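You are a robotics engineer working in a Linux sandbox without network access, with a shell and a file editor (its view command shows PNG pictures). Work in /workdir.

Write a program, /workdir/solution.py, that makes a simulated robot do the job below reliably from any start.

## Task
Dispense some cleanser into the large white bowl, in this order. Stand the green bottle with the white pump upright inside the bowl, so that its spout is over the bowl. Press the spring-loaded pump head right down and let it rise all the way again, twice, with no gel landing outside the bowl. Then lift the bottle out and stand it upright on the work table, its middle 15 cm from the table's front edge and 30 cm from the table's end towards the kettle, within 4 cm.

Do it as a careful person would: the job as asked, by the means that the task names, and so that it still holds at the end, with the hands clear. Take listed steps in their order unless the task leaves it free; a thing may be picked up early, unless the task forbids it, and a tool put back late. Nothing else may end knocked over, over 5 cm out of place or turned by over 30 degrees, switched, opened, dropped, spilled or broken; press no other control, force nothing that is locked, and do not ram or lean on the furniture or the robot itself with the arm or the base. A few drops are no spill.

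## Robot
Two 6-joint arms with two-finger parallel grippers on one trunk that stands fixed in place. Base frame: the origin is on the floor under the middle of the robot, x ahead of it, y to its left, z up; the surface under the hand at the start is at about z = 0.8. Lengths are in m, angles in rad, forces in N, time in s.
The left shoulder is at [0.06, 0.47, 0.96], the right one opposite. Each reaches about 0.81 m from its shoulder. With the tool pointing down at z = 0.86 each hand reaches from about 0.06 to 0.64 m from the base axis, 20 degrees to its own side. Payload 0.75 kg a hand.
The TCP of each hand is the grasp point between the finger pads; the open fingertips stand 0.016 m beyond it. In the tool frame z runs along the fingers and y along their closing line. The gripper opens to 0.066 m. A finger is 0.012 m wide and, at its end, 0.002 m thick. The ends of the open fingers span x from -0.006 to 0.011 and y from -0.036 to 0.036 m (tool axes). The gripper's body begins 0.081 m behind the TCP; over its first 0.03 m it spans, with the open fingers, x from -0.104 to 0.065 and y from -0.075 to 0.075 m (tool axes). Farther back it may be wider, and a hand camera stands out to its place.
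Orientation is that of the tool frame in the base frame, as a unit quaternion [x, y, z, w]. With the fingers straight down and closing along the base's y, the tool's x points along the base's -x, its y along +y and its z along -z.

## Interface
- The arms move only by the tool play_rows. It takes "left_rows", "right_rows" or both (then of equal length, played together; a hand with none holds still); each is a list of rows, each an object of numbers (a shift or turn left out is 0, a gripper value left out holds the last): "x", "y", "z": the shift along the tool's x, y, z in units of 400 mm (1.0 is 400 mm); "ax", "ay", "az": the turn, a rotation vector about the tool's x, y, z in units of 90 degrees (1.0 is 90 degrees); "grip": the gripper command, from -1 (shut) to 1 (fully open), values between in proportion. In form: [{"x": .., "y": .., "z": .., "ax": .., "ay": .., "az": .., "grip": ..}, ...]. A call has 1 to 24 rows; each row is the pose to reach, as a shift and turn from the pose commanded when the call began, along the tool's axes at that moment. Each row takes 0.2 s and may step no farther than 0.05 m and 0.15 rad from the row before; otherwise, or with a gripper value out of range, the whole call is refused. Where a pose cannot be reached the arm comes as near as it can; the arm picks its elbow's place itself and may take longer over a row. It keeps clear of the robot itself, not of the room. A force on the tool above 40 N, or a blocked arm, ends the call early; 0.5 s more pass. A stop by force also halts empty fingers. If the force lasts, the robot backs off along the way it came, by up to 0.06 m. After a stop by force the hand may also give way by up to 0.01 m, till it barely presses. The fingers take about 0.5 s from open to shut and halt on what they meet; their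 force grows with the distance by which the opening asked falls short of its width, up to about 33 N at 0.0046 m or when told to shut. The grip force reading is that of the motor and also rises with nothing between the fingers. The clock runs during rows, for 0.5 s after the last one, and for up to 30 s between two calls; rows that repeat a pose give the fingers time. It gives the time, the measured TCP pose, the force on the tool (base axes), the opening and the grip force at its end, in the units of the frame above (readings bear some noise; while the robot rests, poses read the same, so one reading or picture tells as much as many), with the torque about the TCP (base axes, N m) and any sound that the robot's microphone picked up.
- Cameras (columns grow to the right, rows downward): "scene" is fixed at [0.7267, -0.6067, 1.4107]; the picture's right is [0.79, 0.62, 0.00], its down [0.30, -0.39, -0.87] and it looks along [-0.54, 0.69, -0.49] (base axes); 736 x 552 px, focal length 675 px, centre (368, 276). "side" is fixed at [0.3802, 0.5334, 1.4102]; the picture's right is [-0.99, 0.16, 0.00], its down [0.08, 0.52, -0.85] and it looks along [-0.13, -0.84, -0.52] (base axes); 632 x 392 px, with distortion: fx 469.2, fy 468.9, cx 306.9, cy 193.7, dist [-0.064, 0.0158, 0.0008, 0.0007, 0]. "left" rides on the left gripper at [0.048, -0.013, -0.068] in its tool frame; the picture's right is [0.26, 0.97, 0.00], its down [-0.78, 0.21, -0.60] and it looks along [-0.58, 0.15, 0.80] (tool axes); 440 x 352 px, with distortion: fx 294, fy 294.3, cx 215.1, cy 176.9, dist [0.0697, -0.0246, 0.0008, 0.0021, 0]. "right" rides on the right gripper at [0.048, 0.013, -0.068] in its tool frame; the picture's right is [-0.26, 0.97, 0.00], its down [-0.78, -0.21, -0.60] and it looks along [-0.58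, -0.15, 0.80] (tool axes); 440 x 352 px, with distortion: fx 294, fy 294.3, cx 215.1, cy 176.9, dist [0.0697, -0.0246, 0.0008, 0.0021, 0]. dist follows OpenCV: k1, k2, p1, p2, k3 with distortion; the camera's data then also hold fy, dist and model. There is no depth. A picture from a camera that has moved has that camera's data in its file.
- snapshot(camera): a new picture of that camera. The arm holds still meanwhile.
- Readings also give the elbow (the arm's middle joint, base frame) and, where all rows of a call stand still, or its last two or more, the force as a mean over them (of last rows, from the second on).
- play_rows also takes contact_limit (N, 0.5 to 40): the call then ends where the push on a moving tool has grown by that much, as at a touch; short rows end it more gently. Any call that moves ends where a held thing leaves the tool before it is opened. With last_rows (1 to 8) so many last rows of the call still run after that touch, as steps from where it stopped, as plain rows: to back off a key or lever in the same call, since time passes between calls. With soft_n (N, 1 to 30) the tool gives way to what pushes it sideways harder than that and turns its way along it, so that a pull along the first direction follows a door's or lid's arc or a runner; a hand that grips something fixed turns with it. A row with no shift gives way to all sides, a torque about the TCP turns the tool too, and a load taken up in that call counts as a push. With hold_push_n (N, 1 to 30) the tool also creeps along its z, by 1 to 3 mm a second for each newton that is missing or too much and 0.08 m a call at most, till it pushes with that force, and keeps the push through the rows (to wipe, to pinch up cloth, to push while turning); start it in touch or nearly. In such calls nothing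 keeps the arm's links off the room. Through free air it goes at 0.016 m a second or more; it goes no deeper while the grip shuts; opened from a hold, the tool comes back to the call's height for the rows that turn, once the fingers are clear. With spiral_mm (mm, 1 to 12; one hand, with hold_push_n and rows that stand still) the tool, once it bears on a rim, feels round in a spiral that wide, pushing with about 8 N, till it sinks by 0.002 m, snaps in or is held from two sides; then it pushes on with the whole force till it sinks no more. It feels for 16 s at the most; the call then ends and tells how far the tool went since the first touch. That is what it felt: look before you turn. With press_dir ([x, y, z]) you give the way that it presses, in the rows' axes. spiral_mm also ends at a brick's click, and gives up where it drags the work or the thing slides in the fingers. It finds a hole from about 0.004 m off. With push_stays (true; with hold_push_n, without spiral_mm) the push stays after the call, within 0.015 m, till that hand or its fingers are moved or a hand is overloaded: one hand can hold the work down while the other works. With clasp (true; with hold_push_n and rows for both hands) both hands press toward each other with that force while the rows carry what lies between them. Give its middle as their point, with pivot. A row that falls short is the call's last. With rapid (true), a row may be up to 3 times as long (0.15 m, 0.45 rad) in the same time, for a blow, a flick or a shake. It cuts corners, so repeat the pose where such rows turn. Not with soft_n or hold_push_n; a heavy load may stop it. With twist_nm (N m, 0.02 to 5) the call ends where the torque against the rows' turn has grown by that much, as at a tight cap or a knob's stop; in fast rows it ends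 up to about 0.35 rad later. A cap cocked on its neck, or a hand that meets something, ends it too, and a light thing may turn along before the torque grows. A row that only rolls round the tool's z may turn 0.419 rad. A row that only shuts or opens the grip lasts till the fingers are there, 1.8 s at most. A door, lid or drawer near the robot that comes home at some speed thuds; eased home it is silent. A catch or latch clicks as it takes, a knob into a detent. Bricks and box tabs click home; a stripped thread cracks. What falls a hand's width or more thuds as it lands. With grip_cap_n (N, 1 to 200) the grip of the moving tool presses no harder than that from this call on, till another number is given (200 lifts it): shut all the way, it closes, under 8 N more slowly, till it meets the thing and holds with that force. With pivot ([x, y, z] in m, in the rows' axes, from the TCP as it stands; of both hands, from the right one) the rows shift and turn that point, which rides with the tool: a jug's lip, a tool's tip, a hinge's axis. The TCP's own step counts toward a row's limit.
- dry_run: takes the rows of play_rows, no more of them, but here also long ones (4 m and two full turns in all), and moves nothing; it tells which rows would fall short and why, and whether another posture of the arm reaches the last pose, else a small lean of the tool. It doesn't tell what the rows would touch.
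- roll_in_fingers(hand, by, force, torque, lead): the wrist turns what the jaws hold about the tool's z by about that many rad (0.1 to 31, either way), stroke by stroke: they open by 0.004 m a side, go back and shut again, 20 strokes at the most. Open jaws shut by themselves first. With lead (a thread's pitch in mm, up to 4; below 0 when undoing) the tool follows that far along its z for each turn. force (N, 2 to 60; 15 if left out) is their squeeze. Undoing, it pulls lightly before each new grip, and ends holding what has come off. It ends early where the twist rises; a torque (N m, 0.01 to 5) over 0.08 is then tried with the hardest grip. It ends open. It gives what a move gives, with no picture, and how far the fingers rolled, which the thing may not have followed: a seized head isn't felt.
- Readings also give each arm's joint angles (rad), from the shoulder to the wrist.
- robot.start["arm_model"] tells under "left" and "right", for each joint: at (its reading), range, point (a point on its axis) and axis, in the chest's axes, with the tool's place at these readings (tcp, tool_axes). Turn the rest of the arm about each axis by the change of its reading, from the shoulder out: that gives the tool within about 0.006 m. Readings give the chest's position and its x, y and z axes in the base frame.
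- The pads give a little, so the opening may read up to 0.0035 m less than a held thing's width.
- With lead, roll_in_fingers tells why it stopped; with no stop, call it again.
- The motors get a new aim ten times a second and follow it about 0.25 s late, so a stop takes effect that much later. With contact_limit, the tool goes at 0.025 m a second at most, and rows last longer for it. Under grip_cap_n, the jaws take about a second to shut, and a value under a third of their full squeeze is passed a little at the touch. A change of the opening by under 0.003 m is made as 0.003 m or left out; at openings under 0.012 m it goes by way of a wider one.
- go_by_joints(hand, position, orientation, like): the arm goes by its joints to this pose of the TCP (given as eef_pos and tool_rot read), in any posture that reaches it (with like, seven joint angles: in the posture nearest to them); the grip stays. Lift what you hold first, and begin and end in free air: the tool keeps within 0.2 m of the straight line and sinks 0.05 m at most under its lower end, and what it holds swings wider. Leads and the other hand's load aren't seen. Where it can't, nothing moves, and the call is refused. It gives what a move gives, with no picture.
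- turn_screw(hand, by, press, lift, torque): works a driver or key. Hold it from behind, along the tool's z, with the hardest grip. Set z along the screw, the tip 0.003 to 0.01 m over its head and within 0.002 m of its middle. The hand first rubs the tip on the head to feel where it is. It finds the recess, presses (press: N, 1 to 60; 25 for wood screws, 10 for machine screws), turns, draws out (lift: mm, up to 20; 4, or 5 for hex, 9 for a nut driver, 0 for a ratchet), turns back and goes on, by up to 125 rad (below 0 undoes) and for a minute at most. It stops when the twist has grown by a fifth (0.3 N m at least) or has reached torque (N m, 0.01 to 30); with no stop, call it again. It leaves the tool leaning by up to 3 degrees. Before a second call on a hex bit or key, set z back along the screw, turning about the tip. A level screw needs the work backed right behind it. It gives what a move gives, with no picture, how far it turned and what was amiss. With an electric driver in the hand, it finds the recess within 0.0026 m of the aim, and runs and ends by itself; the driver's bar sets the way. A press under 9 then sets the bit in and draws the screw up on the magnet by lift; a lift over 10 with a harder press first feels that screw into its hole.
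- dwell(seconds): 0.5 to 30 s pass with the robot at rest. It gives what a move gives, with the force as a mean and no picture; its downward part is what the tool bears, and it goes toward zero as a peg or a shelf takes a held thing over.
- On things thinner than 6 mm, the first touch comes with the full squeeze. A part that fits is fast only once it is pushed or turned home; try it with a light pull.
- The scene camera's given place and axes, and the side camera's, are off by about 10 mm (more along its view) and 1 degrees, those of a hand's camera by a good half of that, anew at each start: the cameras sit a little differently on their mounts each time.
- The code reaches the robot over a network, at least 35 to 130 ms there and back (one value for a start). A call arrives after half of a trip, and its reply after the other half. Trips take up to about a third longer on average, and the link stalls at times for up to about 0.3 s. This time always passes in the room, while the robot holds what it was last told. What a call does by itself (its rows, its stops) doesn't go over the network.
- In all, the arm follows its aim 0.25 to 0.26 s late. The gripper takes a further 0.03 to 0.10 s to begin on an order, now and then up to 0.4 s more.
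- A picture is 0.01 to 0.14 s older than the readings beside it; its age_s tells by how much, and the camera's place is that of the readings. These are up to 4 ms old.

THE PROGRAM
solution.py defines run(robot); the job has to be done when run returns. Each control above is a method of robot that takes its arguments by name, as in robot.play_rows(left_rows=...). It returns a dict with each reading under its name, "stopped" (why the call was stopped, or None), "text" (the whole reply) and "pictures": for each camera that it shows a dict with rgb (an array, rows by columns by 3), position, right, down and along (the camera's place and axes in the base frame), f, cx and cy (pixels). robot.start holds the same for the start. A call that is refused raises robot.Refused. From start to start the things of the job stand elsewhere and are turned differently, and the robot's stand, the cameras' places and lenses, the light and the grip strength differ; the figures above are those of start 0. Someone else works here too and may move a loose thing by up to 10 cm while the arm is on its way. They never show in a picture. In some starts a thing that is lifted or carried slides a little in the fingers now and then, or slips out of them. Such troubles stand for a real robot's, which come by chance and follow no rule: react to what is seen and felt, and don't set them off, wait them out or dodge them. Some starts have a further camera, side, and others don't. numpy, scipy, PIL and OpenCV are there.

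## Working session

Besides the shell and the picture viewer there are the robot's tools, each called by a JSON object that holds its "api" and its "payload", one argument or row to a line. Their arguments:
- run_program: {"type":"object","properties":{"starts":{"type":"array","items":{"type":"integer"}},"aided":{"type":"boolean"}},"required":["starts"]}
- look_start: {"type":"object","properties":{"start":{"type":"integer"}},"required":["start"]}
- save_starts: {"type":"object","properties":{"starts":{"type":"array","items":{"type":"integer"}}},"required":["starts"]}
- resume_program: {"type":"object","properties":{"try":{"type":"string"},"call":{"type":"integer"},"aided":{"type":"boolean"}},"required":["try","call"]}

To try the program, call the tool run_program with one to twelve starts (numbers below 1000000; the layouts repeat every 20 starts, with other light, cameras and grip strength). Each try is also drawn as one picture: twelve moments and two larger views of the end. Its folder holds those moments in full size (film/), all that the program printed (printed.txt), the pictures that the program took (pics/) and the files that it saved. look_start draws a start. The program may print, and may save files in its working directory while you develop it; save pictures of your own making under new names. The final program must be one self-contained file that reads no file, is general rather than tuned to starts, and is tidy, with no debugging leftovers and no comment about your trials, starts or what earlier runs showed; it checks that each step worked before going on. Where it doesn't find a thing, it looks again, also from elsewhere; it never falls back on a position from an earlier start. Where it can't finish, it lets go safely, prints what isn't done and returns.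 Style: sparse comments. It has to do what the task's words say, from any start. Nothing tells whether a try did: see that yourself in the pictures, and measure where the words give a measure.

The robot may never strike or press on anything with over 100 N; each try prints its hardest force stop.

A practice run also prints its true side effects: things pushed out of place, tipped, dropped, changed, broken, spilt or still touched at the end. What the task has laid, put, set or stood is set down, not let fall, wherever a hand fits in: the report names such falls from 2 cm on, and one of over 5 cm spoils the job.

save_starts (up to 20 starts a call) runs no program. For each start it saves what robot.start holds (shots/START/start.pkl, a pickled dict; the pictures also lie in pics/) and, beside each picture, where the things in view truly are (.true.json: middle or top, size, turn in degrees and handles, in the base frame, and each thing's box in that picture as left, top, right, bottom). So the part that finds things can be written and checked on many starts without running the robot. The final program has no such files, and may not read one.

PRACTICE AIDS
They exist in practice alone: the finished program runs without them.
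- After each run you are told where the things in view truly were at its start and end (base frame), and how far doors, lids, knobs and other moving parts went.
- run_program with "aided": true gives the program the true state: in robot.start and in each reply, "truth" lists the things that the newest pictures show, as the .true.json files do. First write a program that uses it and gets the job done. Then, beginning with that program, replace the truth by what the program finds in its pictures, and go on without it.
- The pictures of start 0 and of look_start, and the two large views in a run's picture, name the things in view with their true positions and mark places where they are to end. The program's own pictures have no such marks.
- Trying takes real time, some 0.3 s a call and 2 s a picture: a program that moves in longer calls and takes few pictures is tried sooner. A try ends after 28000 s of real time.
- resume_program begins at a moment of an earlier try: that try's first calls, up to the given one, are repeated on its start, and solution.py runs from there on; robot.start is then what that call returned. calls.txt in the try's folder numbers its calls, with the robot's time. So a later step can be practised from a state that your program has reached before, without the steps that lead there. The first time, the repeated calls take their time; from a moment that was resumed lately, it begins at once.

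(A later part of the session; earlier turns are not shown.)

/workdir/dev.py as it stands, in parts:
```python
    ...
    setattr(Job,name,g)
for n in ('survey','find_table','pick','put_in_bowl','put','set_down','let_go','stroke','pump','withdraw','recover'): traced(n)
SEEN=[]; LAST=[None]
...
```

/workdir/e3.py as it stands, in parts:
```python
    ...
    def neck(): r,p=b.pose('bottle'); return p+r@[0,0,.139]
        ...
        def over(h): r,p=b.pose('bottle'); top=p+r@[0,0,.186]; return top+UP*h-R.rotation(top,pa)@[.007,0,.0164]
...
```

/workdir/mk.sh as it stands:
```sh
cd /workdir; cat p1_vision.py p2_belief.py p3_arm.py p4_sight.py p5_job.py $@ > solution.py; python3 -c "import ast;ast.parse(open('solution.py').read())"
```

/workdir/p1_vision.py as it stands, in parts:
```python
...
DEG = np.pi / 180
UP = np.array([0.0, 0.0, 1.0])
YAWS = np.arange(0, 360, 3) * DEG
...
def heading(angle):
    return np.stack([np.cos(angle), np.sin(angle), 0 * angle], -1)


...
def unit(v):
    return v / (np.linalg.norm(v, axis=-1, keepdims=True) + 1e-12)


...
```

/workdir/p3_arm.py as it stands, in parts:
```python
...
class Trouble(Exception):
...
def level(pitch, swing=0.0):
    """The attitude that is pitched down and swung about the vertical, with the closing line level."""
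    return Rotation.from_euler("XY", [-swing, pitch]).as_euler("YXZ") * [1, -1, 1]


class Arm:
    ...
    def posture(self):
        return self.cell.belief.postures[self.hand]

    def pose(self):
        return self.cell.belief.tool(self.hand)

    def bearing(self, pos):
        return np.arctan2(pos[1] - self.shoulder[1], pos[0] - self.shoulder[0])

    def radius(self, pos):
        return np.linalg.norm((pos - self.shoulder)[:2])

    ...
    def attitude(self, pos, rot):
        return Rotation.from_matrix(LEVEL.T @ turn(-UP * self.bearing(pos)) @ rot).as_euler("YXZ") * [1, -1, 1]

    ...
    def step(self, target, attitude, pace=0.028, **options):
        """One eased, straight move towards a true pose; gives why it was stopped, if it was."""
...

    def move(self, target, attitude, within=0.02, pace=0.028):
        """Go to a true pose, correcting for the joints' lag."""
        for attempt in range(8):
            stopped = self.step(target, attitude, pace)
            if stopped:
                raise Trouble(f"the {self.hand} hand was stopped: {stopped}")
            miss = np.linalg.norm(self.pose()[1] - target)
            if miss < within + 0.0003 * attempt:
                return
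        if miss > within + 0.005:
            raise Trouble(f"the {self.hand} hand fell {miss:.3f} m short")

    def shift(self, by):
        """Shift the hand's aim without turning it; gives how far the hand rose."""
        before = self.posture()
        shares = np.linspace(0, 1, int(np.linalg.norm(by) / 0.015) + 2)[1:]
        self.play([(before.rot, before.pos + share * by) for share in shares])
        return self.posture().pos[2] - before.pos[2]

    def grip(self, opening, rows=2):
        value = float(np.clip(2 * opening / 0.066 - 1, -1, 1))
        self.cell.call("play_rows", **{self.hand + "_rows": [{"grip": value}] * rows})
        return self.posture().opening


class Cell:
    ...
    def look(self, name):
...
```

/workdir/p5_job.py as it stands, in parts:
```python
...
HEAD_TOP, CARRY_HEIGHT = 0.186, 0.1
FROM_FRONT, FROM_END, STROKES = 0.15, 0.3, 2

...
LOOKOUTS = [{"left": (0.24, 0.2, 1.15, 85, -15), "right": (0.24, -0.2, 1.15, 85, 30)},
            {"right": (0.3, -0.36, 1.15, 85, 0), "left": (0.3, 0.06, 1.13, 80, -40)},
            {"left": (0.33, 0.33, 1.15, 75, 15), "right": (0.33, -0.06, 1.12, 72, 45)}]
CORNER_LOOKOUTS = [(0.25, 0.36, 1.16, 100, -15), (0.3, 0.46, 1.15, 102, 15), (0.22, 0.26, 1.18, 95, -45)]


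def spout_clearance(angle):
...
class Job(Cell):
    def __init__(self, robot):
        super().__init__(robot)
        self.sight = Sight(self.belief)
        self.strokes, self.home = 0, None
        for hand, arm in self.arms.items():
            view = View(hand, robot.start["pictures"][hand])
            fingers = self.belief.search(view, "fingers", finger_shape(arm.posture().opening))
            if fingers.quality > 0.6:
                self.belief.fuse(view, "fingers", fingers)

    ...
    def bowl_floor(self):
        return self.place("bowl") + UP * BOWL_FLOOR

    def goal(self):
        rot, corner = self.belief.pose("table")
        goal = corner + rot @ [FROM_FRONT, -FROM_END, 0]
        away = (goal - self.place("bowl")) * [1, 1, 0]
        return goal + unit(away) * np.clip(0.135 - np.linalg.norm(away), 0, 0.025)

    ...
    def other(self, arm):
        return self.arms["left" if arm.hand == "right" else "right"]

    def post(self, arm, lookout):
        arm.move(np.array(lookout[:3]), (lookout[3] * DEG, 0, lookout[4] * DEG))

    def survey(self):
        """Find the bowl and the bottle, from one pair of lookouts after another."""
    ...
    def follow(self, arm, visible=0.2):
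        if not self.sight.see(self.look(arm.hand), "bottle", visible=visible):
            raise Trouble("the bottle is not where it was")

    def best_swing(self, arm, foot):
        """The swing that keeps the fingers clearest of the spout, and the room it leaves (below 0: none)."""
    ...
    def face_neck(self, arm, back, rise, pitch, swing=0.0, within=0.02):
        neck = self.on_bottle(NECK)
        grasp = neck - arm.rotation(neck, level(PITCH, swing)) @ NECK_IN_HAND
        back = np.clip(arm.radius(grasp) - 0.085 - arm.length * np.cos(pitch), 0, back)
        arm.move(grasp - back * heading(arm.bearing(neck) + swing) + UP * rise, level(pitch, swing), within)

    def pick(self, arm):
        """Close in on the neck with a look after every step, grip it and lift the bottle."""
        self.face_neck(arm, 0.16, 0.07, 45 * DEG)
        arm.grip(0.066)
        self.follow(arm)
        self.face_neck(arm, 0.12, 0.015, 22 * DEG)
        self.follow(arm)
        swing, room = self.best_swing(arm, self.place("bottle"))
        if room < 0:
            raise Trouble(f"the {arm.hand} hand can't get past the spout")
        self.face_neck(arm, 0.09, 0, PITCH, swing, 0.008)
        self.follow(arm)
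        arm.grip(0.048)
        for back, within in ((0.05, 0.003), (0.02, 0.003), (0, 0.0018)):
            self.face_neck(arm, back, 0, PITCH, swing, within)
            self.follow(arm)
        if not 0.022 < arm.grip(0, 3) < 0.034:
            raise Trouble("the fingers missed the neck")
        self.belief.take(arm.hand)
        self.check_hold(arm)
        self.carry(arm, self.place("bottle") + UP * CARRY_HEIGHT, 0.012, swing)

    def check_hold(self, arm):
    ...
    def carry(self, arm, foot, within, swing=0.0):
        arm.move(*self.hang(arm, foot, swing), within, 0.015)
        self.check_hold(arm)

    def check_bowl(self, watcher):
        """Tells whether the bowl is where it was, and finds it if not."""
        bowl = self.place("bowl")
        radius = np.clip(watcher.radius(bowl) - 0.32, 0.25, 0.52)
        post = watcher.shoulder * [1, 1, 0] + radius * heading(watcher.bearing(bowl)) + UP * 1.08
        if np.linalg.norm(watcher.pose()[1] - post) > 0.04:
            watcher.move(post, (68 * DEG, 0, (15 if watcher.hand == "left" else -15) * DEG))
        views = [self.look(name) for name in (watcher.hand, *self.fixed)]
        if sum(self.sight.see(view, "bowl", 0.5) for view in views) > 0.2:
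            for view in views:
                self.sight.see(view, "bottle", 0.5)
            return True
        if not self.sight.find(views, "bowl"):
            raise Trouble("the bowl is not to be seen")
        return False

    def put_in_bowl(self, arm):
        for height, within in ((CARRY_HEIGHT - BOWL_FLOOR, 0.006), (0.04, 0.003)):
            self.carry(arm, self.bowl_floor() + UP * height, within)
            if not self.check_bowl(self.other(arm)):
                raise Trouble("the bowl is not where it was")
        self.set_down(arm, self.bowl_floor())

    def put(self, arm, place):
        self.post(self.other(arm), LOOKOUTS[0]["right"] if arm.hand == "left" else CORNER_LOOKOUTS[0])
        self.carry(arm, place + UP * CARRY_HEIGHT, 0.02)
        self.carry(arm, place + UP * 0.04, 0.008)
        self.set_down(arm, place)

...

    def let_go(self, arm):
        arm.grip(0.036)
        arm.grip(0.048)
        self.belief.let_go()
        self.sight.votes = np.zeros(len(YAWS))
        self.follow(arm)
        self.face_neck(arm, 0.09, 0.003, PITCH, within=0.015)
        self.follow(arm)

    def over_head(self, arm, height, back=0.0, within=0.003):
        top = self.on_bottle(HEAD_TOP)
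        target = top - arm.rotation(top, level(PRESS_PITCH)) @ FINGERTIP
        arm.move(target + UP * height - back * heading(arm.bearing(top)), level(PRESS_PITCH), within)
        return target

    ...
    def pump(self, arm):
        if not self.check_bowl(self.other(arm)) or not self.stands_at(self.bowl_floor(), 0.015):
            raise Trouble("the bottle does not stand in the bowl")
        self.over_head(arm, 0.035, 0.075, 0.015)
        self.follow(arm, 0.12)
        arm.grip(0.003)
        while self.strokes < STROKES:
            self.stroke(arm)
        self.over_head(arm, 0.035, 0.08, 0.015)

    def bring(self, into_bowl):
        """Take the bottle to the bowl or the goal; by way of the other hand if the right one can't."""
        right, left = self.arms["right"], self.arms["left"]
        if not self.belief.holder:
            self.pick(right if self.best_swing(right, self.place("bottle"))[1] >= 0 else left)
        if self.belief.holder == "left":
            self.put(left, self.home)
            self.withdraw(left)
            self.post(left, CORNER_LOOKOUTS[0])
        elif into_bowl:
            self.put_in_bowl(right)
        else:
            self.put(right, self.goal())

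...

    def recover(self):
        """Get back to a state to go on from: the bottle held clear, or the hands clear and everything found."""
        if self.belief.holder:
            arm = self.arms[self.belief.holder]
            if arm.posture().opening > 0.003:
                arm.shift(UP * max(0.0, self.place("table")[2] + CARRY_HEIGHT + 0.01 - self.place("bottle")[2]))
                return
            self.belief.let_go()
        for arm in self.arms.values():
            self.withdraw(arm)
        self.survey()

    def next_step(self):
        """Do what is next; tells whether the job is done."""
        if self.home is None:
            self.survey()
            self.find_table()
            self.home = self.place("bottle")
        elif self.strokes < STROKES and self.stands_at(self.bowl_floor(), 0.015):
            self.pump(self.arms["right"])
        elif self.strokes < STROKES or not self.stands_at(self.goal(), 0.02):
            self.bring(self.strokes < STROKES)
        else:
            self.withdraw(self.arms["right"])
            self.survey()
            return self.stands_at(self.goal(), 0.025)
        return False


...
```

```bash
cd /workdir && python3 - <<'E'
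s=open('p3_arm.py').read()
a=s.index("    def move("); b=s.index("    def shift(")
s=s[:a]+'''    def move(self, target, attitude, within=0.02, pace=0.028):
        """Go to a true pose, correcting for the joints' lag, and pushing on a little where they stick."""
        error, extra = target - self.pose()[1], 0.0
        for attempt in range(10):
            if self.step(target + extra * unit(error), attitude, pace):
                raise Trouble(f"the {self.hand} hand was stopped")
            before, error = np.linalg.norm(error), target - self.pose()[1]
            if np.linalg.norm(error) < within + 0.0002 * attempt:
                return
            extra = 0.002 if attempt and np.linalg.norm(error) > 0.75 * before else 0.0
        if np.linalg.norm(error) > within + 0.005:
            raise Trouble(f"the {self.hand} hand fell {np.linalg.norm(error):.3f} m short")

'''+s[b:]
s=s.replace('''    def grip(self''','''    def rise(self, height):
        """Take up the joints' friction until the hand has risen; it then won't sag when it draws back."""
        risen = 0.0
        for _ in range(10):
            risen += self.shift(UP * max(height - risen, 0.007))
            if risen > 0.7 * height:
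                return

    def grip(self''')
open('p3_arm.py','w').write(s)

s=open('p5_job.py').read()
s=s.replace("FROM_FRONT, FROM_END","LIFT_REACH, PUT_REACH, FOLDED_REACH = 0.69, 0.72, 0.58\nFROM_FRONT, FROM_END",1)
s=s.replace('''(0.22, 0.26, 1.18, 95, -45)]
''','''(0.22, 0.26, 1.18, 95, -45)]
PARKING = {"left": CORNER_LOOKOUTS[0], "right": (0.25, -0.36, 1.16, 100, 15)}
''')
s=s.replace("self.strokes, self.home = 0, None","self.strokes, self.table_found = 0, False")
s=s.replace('''        arm.move(np.array(lookout[:3]), (lookout[3] * DEG, 0, lookout[4] * DEG))
''','''        if np.linalg.norm(arm.pose()[1] - lookout[:3]) > 0.03:
            arm.move(np.array(lookout[:3]), (lookout[3] * DEG, 0, lookout[4] * DEG), 0.03)

    def make_way(self, arm):
        self.post(self.other(arm), PARKING[self.other(arm).hand])
''')
s=s.replace('''        self.face_neck(arm, 0.16, 0.07, 45 * DEG)
''','''        self.make_way(arm)
        self.face_neck(arm, 0.16, 0.07, 45 * DEG)
''')
s=s.replace('''        self.carry(arm, self.place("bottle") + UP * CARRY_HEIGHT, 0.012, swing)
''','''        foot = self.place("bottle")
        inward = -heading(arm.bearing(foot))
        if arm.radius(foot) > LIFT_REACH + 0.01:
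            self.carry(arm, foot + inward * (arm.radius(foot) - LIFT_REACH + 0.02) + UP * 0.005, 0.015, swing)
        foot = self.place("bottle") * [1, 1, 0] + UP * (foot[2] + CARRY_HEIGHT)
        self.carry(arm, foot, 0.015, swing)
        if swing:
            self.carry(arm, foot + inward * max(0.0, arm.radius(foot) - FOLDED_REACH), 0.02)
''')
a=s.index("        radius = np.clip(watcher"); b=s.index("        views = [self.look(name) for name in (watcher")
s=s[:a]+'''        radius = np.clip(watcher.radius(bowl) - 0.32, 0.22, 0.52)
        x, y, _ = watcher.shoulder + radius * heading(watcher.bearing(bowl))
        pitch = 30 + np.degrees(np.arctan2(0.3, watcher.radius(bowl) - radius + 0.07))
        self.post(watcher, (x, y, 1.1, pitch, 15 if watcher.hand == "left" else -15))
'''+s[b:]
s=s.replace('''        self.post(self.other(arm), LOOKOUTS[0]["right"] if arm.hand == "left" else CORNER_LOOKOUTS[0])
''','''        self.make_way(arm)
''')
a=s.index("    def let_go("); b=s.index("    def over_head(")
s=s[:a]+'''    def let_go(self, arm):
        arm.grip(0.036)
        arm.grip(0.056)
        self.belief.let_go()
        self.sight.votes = np.zeros(len(YAWS))
        self.follow(arm)
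        self.back_out(arm)
        self.follow(arm)
        self.withdraw(arm)

'''+s[b:]
a=s.index("    def bring("); b=s.index("    def recover(")
s=s[:a]+'''    def handover_place(self):
        """A place near the table's front edge, clear of bowl and goal, that both hands reach well."""
        rot, corner = self.belief.pose("table")
        places = [corner + rot @ [x, -y, 0] for x in np.arange(0.08, 0.22, 0.01) for y in np.arange(0.1, 0.8, 0.01)]
        return min((place for place in places if np.linalg.norm(place - self.place("bowl")) > 0.16
                    and np.linalg.norm(place - self.goal()) > 0.08),
                   key=lambda place: max(arm.radius(place) for arm in self.arms.values()))

    def choose_arm(self, place):
        foot = self.place("bottle")

        def cost(arm):
            return (self.best_swing(arm, foot)[1] < 0.003, max(arm.radius(foot), LIFT_REACH),
                    max(arm.radius(foot) + PUT_REACH - LIFT_REACH, arm.radius(place)))

        return min(self.arms.values(), key=cost)

    def bring(self, into_bowl):
        """Take the bottle to the bowl or the goal, or, if that is too far for one arm, to where the other takes over."""
        place = self.bowl_floor() if into_bowl else self.goal()
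        if not self.belief.holder:
            self.pick(self.choose_arm(place))
        arm = self.arms[self.belief.holder]
        if arm.radius(place) > max(PUT_REACH, self.other(arm).radius(place)):
            self.put(arm, self.handover_place())
        elif into_bowl:
            self.put_in_bowl(arm)
        else:
            self.put(arm, place)

    def back_out(self, arm):
        """Draw the open fingers straight back from the neck."""
        rot, pos = arm.pose()
        arm.rise(0.004)
        arm.shift(-unit(rot[:, 2] * [1, 1, 0]) * np.clip(arm.radius(pos) - 0.28, 0, 0.085))

    def withdraw(self, arm):
        """Raise the empty hand above the work, in line with its arm."""
        rot, pos = arm.pose()
        pitch, swing, _ = arm.attitude(pos, rot)
        if abs(swing) > 3 * DEG:
            arm.move(pos, level(pitch))
        if pos[2] < 1.06:
            arm.move(np.r_[pos[:2], 1.08], level(max(pitch, 40 * DEG)))

'''+s[b:]
s=s.replace('''            if arm.posture().opening > 0.003:
                arm.shift(UP * max(0.0, self.place("table")[2] + CARRY_HEIGHT + 0.01 - self.place("bottle")[2]))
                return
''','''            if arm.posture().opening > 0.003:
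                if self.place("bottle")[2] < self.place("table")[2] + CARRY_HEIGHT - 0.01:
                    arm.rise(self.place("table")[2] + CARRY_HEIGHT + 0.01 - self.place("bottle")[2])
                return
''')
s=s.replace('''        for arm in self.arms.values():
            self.withdraw(arm)
''','''        for arm in self.arms.values():
            if arm.pose()[1][2] < self.place("table")[2] + HEAD_TOP:
                arm.grip(max(0.056, arm.posture().opening))
                self.back_out(arm)
            self.withdraw(arm)
            arm.grip(0.066)
''')
s=s.replace("if self.home is None:","if not self.table_found:").replace('''self.home = self.place("bottle")''',"self.table_found = True")
s=s.replace('''self.pump(self.arms["right"])''','''self.pump(min(self.arms.values(), key=lambda arm: arm.radius(self.place("bowl"))))''')
s=s.replace('''            self.withdraw(self.arms["right"])
            self.survey()''','''            self.survey()''')
s=s.replace('''        self.over_head(arm, 0.035, 0.08, 0.015)
''','''        self.over_head(arm, 0.06, 0.08, 0.015)
        arm.grip(0.066)
''')
open('p5_job.py','w').write(s)
s=open('dev.py').read()
s=s.replace("'withdraw','recover')","'back_out','withdraw','recover')")
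open('dev.py','w').write(s)
E
sh mk.sh dev.py
```

```text
(no output)
```

{"api": "run_program", "payload": {
  "starts": [0,10,7],
  "aided": true
}}

```text
start 0: the program ran to its end; ended at 186 s after 170 calls; force stops 0; side effects: none; picture: runs/012_start0/film.png
truly, at the start (base frame, m): cleanser bottle middle [0.46, 0.009, 0.871], turned 15.0 degrees; splash bowl middle [0.388, -0.221, 0.833], turned -65.0 degrees; cleanser pump middle [0.468, 0.011, 0.975], slid to -0.0 (shut 0.0, open 0.013); work table top [0.608, -0.269, 0.8], turned 180.0 degrees; timer dial middle [0.555, -0.165, 0.837], turned to 0.0 degrees (shut 0.0, open 180.0); wind-up timer middle [0.555, -0.165, 0.814], turned -90.0 degrees
truly, at the end (base frame, m): cleanser bottle middle [0.379, 0.092, 0.871], turned 25.0 degrees; splash bowl middle [0.388, -0.221, 0.833], turned -65.0 degrees; cleanser pump middle [0.386, 0.095, 0.975], slid to -0.0 (shut 0.0, open 0.013); work table top [0.608, -0.269, 0.8], turned 180.0 degrees; timer dial middle [0.555, -0.165, 0.837], turned to 0.0 degrees (shut 0.0, open 180.0)
truly, parts that move: cleanser pump slides from 0 (shut) to 13 (open) mm: -0 at the start, -0 to 13 on the way, -0 at the end; timer dial turns from 0 (shut) to 180 (open) degrees: 0 at the start, 0 to 0 on the way, 0 at the end; work table brush drawer slides from 0 (shut) to 328 (open) mm: 0 at the start, 0 to 0 on the way, 0 at the end
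Done: pumped twice into the bowl, and the bottle stands at its place.

start 10: the program ran to its end; ended at 204 s after 181 calls; force stops 0; side effects: none; picture: runs/012_start10/film.png
truly, at the start (base frame, m): cleanser bottle middle [0.528, 0.055, 0.871], turned -96.0 degrees; splash bowl middle [0.368, -0.069, 0.833], turned 19.0 degrees; cleanser pump middle [0.527, 0.046, 0.975], slid to -0.0 (shut 0.0, open 0.013); work table top [0.658, -0.219, 0.8], turned -180.0 degrees
truly, at the end (base frame, m): cleanser bottle middle [0.433, 0.136, 0.871], turned -96.0 degrees; splash bowl middle [0.368, -0.069, 0.833], turned 19.0 degrees; cleanser pump middle [0.432, 0.128, 0.975], slid to -0.0 (shut 0.0, open 0.013); work table top [0.658, -0.219, 0.8], turned -180.0 degrees
truly, parts that move: cleanser pump slides from 0 (shut) to 13 (open) mm: -0 at the start, -0 to 13 on the way, -0 at the end; work table brush drawer slides from 0 (shut) to 328 (open) mm: 0 at the start, 0 to 0 on the way, 0 at the end; timer dial turns from 0 (shut) to 180 (open) degrees: 0 at the start, 0 to 0 on the way, 0 at the end; work table mask drawer slides from 0 (shut) to 328 (open) mm: -0 at the start, -0 to -0 on the way, -0 at the end
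Done: pumped twice into the bowl, and the bottle stands at its place.

start 7: the program ran to its end; ended at 316 s after 275 calls; force stops 0; side effects: none; picture: runs/012_start7/film.png
truly, at the start (base frame, m): cleanser bottle middle [0.573, 0.088, 0.871], turned 61.0 degrees; splash bowl middle [0.465, -0.191, 0.833], turned 157.0 degrees; cleanser pump middle [0.577, 0.095, 0.975], slid to -0.0 (shut 0.0, open 0.013); work table top [0.708, -0.169, 0.8], turned 180.0 degrees
truly, at the end (base frame, m): cleanser bottle middle [0.477, 0.186, 0.871], turned 44.0 degrees; splash bowl middle [0.465, -0.191, 0.833], turned 157.0 degrees; cleanser pump middle [0.483, 0.192, 0.975], slid to -0.0 (shut 0.0, open 0.013); work table top [0.708, -0.169, 0.8], turned 180.0 degrees
truly, parts that move: cleanser pump slides from 0 (shut) to 13 (open) mm: -0 at the start, -0 to 13 on the way, -0 at the end; work table brush drawer slides from 0 (shut) to 328 (open) mm: 0 at the start, 0 to 0 on the way, 0 at the end; timer dial turns from 0 (shut) to 180 (open) degrees: 0 at the start, 0 to 0 on the way, 0 at the end; work table mask drawer slides from 0 (shut) to 328 (open) mm: -0 at the start, -0 to -0 on the way, -0 at the end
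Done: pumped twice into the bowl, and the bottle stands at its place.
```

```bash
cd /workdir && ls && wc -l p*.py dev.py && cat p5_job.py
```

```text
X0.pkl
a.txt
b.txt
base_exp.py
cal.pkl
dev.py
dev.txt
e1.py
e2.py
e3.py
e4.py
e5.py
fing.pkl
mk.sh
p1_vision.py
p2_belief.py
p3_arm.py
p4_sight.py
p5_job.py
pics
runs
shots
solution.py
start0
t_bowl.py
t_cal.py
t_crop.py
t_err.py
t_err2.py
t_find.py
t_fing.py
t_fing2.py
t_fing3.py
t_j.py
t_list.py
t_log.py
t_mont.py
t_mont2.py
t_prof.py
t_prof2.py
t_seen.py
t_sp.py
t_z.py
util.py
v
vis0.py
  299 p1_vision.py
  149 p2_belief.py
  136 p3_arm.py
   54 p4_sight.py
  341 p5_job.py
   59 dev.py
 1038 total


PITCH, PRESS_PITCH = 13 * DEG, 55 * DEG
NECK_IN_HAND, FINGERTIP = np.array([0.0035, 0, -0.004]), np.array([0.007, 0, 0.0164])
HEAD_TOP, CARRY_HEIGHT = 0.186, 0.1
LIFT_REACH, PUT_REACH, FOLDED_REACH = 0.69, 0.72, 0.58
FROM_FRONT, FROM_END, STROKES = 0.15, 0.3, 2

# Lookouts as (x, y, z, pitch, roll), the angles in degrees.
LOOKOUTS = [{"left": (0.24, 0.2, 1.15, 85, -15), "right": (0.24, -0.2, 1.15, 85, 30)},
            {"right": (0.3, -0.36, 1.15, 85, 0), "left": (0.3, 0.06, 1.13, 80, -40)},
            {"left": (0.33, 0.33, 1.15, 75, 15), "right": (0.33, -0.06, 1.12, 72, 45)}]
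CORNER_LOOKOUTS = [(0.25, 0.36, 1.16, 100, -15), (0.3, 0.46, 1.15, 102, 15), (0.22, 0.26, 1.18, 95, -45)]
PARKING = {"left": CORNER_LOOKOUTS[0], "right": (0.25, -0.36, 1.16, 100, 15)}


def spout_clearance(angle):
    """Room between fingers and spout when it points this far from the hand: between the fingers or outside them."""
    return np.interp(abs(wrap(angle)), np.radians([4, 10, 20, 60, 70, 78]), [10, 8, -2, -2, 5, 10]) / 1000


class Job(Cell):
    def __init__(self, robot):
        super().__init__(robot)
        self.sight = Sight(self.belief)
        self.strokes, self.table_found = 0, False
        for hand, arm in self.arms.items():
            view = View(hand, robot.start["pictures"][hand])
            fingers = self.belief.search(view, "fingers", finger_shape(arm.posture().opening))
            if fingers.quality > 0.6:
                self.belief.fuse(view, "fingers", fingers)

    def place(self, thing):
        return self.belief.pose(thing)[1]

    def on_bottle(self, height):
        rot, foot = self.belief.pose("bottle")
        return foot + height * rot[:, 2]

    def bowl_floor(self):
        return self.place("bowl") + UP * BOWL_FLOOR

    def goal(self):
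        rot, corner = self.belief.pose("table")
        goal = corner + rot @ [FROM_FRONT, -FROM_END, 0]
        away = (goal - self.place("bowl")) * [1, 1, 0]
        return goal + unit(away) * np.clip(0.135 - np.linalg.norm(away), 0, 0.025)

    def stands_at(self, place, within):
        rot, foot = self.belief.pose("bottle")
        return (not self.belief.holder and rot[2, 2] > np.cos(5 * DEG) and abs(foot[2] - place[2]) < 0.006
                and np.linalg.norm((foot - place)[:2]) < within)

    def other(self, arm):
        return self.arms["left" if arm.hand == "right" else "right"]

    def post(self, arm, lookout):
        if np.linalg.norm(arm.pose()[1] - lookout[:3]) > 0.03:
            arm.move(np.array(lookout[:3]), (lookout[3] * DEG, 0, lookout[4] * DEG), 0.03)

    def make_way(self, arm):
        self.post(self.other(arm), PARKING[self.other(arm).hand])

    def survey(self):
        """Find the bowl and the bottle, from one pair of lookouts after another."""
        missing = ["bowl", "bottle"]
        for lookouts in LOOKOUTS:
            for hand, lookout in lookouts.items():
                self.post(self.arms[hand], lookout)
            views = [self.look(name) for name in (*HANDS, *self.fixed)]
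            missing = [thing for thing in missing if not self.sight.find(views, thing)]
            if not missing:
                return
        raise Trouble(f"no upright {' or '.join(missing)} is to be seen")

    def find_table(self):
        """Find the table's front corner at the kettle's end, which is on the robot's left."""
        for lookout in CORNER_LOOKOUTS:
            self.post(self.arms["left"], lookout)
            if self.sight.see(self.look("left"), "table", 0.5, 0.7):
                for name in self.fixed:
                    self.sight.see(self.look(name), "table", 0.7, 0.4)
                return
        raise Trouble("the table's corner is not to be seen")

    def follow(self, arm, visible=0.2):
        if not self.sight.see(self.look(arm.hand), "bottle", visible=visible):
            raise Trouble("the bottle is not where it was")

    def best_swing(self, arm, foot):
        """The swing that keeps the fingers clearest of the spout, and the room it leaves (below 0: none)."""
        neck = foot + UP * NECK
        swings = np.radians(sorted(range(-40, 41, 2), key=abs))
        room = spout_clearance(self.sight.spout() - arm.bearing(neck) - np.pi - swings)
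        room[[not arm.reaches(neck + 0.004 * heading(arm.bearing(neck)), level(PITCH, s)) for s in swings]] = -1
        best = np.argmax(room - 0.003 * abs(swings))
        return swings[best], room[best]

    def face_neck(self, arm, back, rise, pitch, swing=0.0, within=0.02):
        neck = self.on_bottle(NECK)
        grasp = neck - arm.rotation(neck, level(PITCH, swing)) @ NECK_IN_HAND
        back = np.clip(arm.radius(grasp) - 0.085 - arm.length * np.cos(pitch), 0, back)
        arm.move(grasp - back * heading(arm.bearing(neck) + swing) + UP * rise, level(pitch, swing), within)

    def pick(self, arm):
        """Close in on the neck with a look after every step, grip it and lift the bottle."""
        self.make_way(arm)
        self.face_neck(arm, 0.16, 0.07, 45 * DEG)
        arm.grip(0.066)
        self.follow(arm)
        self.face_neck(arm, 0.12, 0.015, 22 * DEG)
        self.follow(arm)
        swing, room = self.best_swing(arm, self.place("bottle"))
        if room < 0:
            raise Trouble(f"the {arm.hand} hand can't get past the spout")
        self.face_neck(arm, 0.09, 0, PITCH, swing, 0.008)
        self.follow(arm)
        arm.grip(0.048)
        for back, within in ((0.05, 0.003), (0.02, 0.003), (0, 0.0018)):
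            self.face_neck(arm, back, 0, PITCH, swing, within)
            self.follow(arm)
        if not 0.022 < arm.grip(0, 3) < 0.034:
            raise Trouble("the fingers missed the neck")
        self.belief.take(arm.hand)
        self.check_hold(arm)
        foot = self.place("bottle")
        inward = -heading(arm.bearing(foot))
        if arm.radius(foot) > LIFT_REACH + 0.01:
            self.carry(arm, foot + inward * (arm.radius(foot) - LIFT_REACH + 0.02) + UP * 0.005, 0.015, swing)
        foot = self.place("bottle") * [1, 1, 0] + UP * (foot[2] + CARRY_HEIGHT)
        self.carry(arm, foot, 0.015, swing)
        if swing:
            self.carry(arm, foot + inward * max(0.0, arm.radius(foot) - FOLDED_REACH), 0.02)

    def check_hold(self, arm):
        """Measure anew how the bottle hangs in the fingers."""
        view = self.look(arm.hand)
        for slide in (0.001, 0.006):
            self.belief.loosen("bottle", [0.6 * slide, 0.6 * slide, slide, 12 * slide, 12 * slide])
            if arm.posture().opening > 0.003 and self.sight.see(view, "bottle", visible=0.12):
                return
        raise Trouble("the bottle has left its place in the fingers")

    def hang(self, arm, foot, swing=0.0):
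        """The hand's place and attitude that hold the bottle upright with its foot there."""
        (rot, pos), (bottle_rot, bottle_foot) = arm.pose(), self.belief.pose("bottle")
        axis = rot.T @ bottle_rot[:, 2]
        attitude = level(np.clip(np.arcsin(-axis[2]), 4 * DEG, 28 * DEG), swing)
        attitude[2] += np.clip(np.arctan2(axis[1], -axis[0]), -0.2, 0.2)
        return foot - arm.rotation(foot, attitude) @ rot.T @ (bottle_foot - pos), attitude

    def carry(self, arm, foot, within, swing=0.0):
        arm.move(*self.hang(arm, foot, swing), within, 0.015)
        self.check_hold(arm)

    def check_bowl(self, watcher):
        """Tells whether the bowl is where it was, and finds it if not."""
        bowl = self.place("bowl")
        radius = np.clip(watcher.radius(bowl) - 0.32, 0.22, 0.52)
        x, y, _ = watcher.shoulder + radius * heading(watcher.bearing(bowl))
        pitch = 30 + np.degrees(np.arctan2(0.3, watcher.radius(bowl) - radius + 0.07))
        self.post(watcher, (x, y, 1.1, pitch, 15 if watcher.hand == "left" else -15))
        views = [self.look(name) for name in (watcher.hand, *self.fixed)]
        if sum(self.sight.see(view, "bowl", 0.5) for view in views) > 0.2:
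            for view in views:
                self.sight.see(view, "bottle", 0.5)
            return True
        if not self.sight.find(views, "bowl"):
            raise Trouble("the bowl is not to be seen")
        return False

    def put_in_bowl(self, arm):
        for height, within in ((CARRY_HEIGHT - BOWL_FLOOR, 0.006), (0.04, 0.003)):
            self.carry(arm, self.bowl_floor() + UP * height, within)
            if not self.check_bowl(self.other(arm)):
                raise Trouble("the bowl is not where it was")
        self.set_down(arm, self.bowl_floor())

    def put(self, arm, place):
        self.make_way(arm)
        self.carry(arm, place + UP * CARRY_HEIGHT, 0.02)
        self.carry(arm, place + UP * 0.04, 0.008)
        self.set_down(arm, place)

    def set_down(self, arm, place):
        """Lower the bottle until it stands, and let go."""
        self.carry(arm, place + UP * 0.012, 0.0025)
        sunk = []
        while len(sunk) < 2 or sum(sunk[-2:]) > 0.0015:
            if len(sunk) == 14:
                raise Trouble("the bottle finds nothing to stand on")
            sunk.append(-arm.shift(-0.004 * UP))
        arm.shift(0.007 * UP)
        self.check_hold(arm)
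        if self.place("bottle")[2] > place[2] + 0.007:
            raise Trouble("the bottle has landed on something")
        self.let_go(arm)

    def let_go(self, arm):
        arm.grip(0.036)
        arm.grip(0.056)
        self.belief.let_go()
        self.sight.votes = np.zeros(len(YAWS))
        self.follow(arm)
        self.back_out(arm)
        self.follow(arm)
        self.withdraw(arm)

    def over_head(self, arm, height, back=0.0, within=0.003):
        top = self.on_bottle(HEAD_TOP)
        target = top - arm.rotation(top, level(PRESS_PITCH)) @ FINGERTIP
        arm.move(target + UP * height - back * heading(arm.bearing(top)), level(PRESS_PITCH), within)
        return target

    def stroke(self, arm):
        """Press the head until it stops sinking at the end of its travel, and let it rise."""
        self.over_head(arm, 0.015)
        self.follow(arm, 0.12)
        target = self.over_head(arm, 0.006)
        self.follow(arm, 0.12)
        depths = [target[2] - arm.pose()[1][2]]
        while len(depths) < 28 and depths[-1] < 0.02:
            stopped = arm.step(target - UP * (depths[-1] + 0.0035), level(PRESS_PITCH))
            depths.append(target[2] - arm.pose()[1][2])
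            pushing = self.readings[arm.hand + "_contact_force"][2]
            if stopped or pushing > 33 or (depths[-1] > 0.009 and depths[-1] - depths[-4:][0] < 0.001):
                break
        full = 0.0105 < max(depths) < 0.017
        self.strokes += full
        self.over_head(arm, 0.015, within=0.005)
        self.call("dwell", seconds=1.5)
        self.follow(arm, 0.12)
        if not full:
            raise Trouble(f"the pump went down by {max(depths):.4f} m")

    def pump(self, arm):
        if not self.check_bowl(self.other(arm)) or not self.stands_at(self.bowl_floor(), 0.015):
            raise Trouble("the bottle does not stand in the bowl")
        self.over_head(arm, 0.035, 0.075, 0.015)
        self.follow(arm, 0.12)
        arm.grip(0.003)
        while self.strokes < STROKES:
            self.stroke(arm)
        self.over_head(arm, 0.06, 0.08, 0.015)
        arm.grip(0.066)

    def handover_place(self):
        """A place near the table's front edge, clear of bowl and goal, that both hands reach well."""
        rot, corner = self.belief.pose("table")
        places = [corner + rot @ [x, -y, 0] for x in np.arange(0.08, 0.22, 0.01) for y in np.arange(0.1, 0.8, 0.01)]
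        return min((place for place in places if np.linalg.norm(place - self.place("bowl")) > 0.16
                    and np.linalg.norm(place - self.goal()) > 0.08),
                   key=lambda place: max(arm.radius(place) for arm in self.arms.values()))

    def choose_arm(self, place):
        foot = self.place("bottle")

        def cost(arm):
            return (self.best_swing(arm, foot)[1] < 0.003, max(arm.radius(foot), LIFT_REACH),
                    max(arm.radius(foot) + PUT_REACH - LIFT_REACH, arm.radius(place)))

        return min(self.arms.values(), key=cost)

    def bring(self, into_bowl):
        """Take the bottle to the bowl or the goal, or, if that is too far for one arm, to where the other takes over."""
        place = self.bowl_floor() if into_bowl else self.goal()
        if not self.belief.holder:
            self.pick(self.choose_arm(place))
        arm = self.arms[self.belief.holder]
        if arm.radius(place) > max(PUT_REACH, self.other(arm).radius(place)):
            self.put(arm, self.handover_place())
        elif into_bowl:
            self.put_in_bowl(arm)
        else:
            self.put(arm, place)

    def back_out(self, arm):
        """Draw the open fingers straight back from the neck."""
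        rot, pos = arm.pose()
        arm.rise(0.004)
        arm.shift(-unit(rot[:, 2] * [1, 1, 0]) * np.clip(arm.radius(pos) - 0.28, 0, 0.085))

    def withdraw(self, arm):
        """Raise the empty hand above the work, in line with its arm."""
        rot, pos = arm.pose()
        pitch, swing, _ = arm.attitude(pos, rot)
        if abs(swing) > 3 * DEG:
            arm.move(pos, level(pitch))
        if pos[2] < 1.06:
            arm.move(np.r_[pos[:2], 1.08], level(max(pitch, 40 * DEG)))

    def recover(self):
        """Get back to a state to go on from: the bottle held clear, or the hands clear and everything found."""
        if self.belief.holder:
            arm = self.arms[self.belief.holder]
            if arm.posture().opening > 0.003:
                if self.place("bottle")[2] < self.place("table")[2] + CARRY_HEIGHT - 0.01:
                    arm.rise(self.place("table")[2] + CARRY_HEIGHT + 0.01 - self.place("bottle")[2])
                return
            self.belief.let_go()
        for arm in self.arms.values():
            if arm.pose()[1][2] < self.place("table")[2] + HEAD_TOP:
                arm.grip(max(0.056, arm.posture().opening))
                self.back_out(arm)
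            self.withdraw(arm)
            arm.grip(0.066)
        self.survey()

    def next_step(self):
        """Do what is next; tells whether the job is done."""
        if not self.table_found:
            self.survey()
            self.find_table()
            self.table_found = True
        elif self.strokes < STROKES and self.stands_at(self.bowl_floor(), 0.015):
            self.pump(min(self.arms.values(), key=lambda arm: arm.radius(self.place("bowl"))))
        elif self.strokes < STROKES or not self.stands_at(self.goal(), 0.02):
            self.bring(self.strokes < STROKES)
        else:
            self.survey()
            return self.stands_at(self.goal(), 0.025)
        return False


def run(robot):
    job, troubles = Job(robot), 0
    shaken = False
    for _ in range(40):
        try:
            if shaken:
                job.recover()
                shaken = False
            if job.next_step():
                print("Done: pumped twice into the bowl, and the bottle stands at its place.")
                return
        except (Trouble, robot.Refused) as trouble:
            print("Trouble:", str(trouble)[:100])
            shaken, troubles = True, troubles + 1
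            if troubles > 4:
                break
    print("Not done")
```

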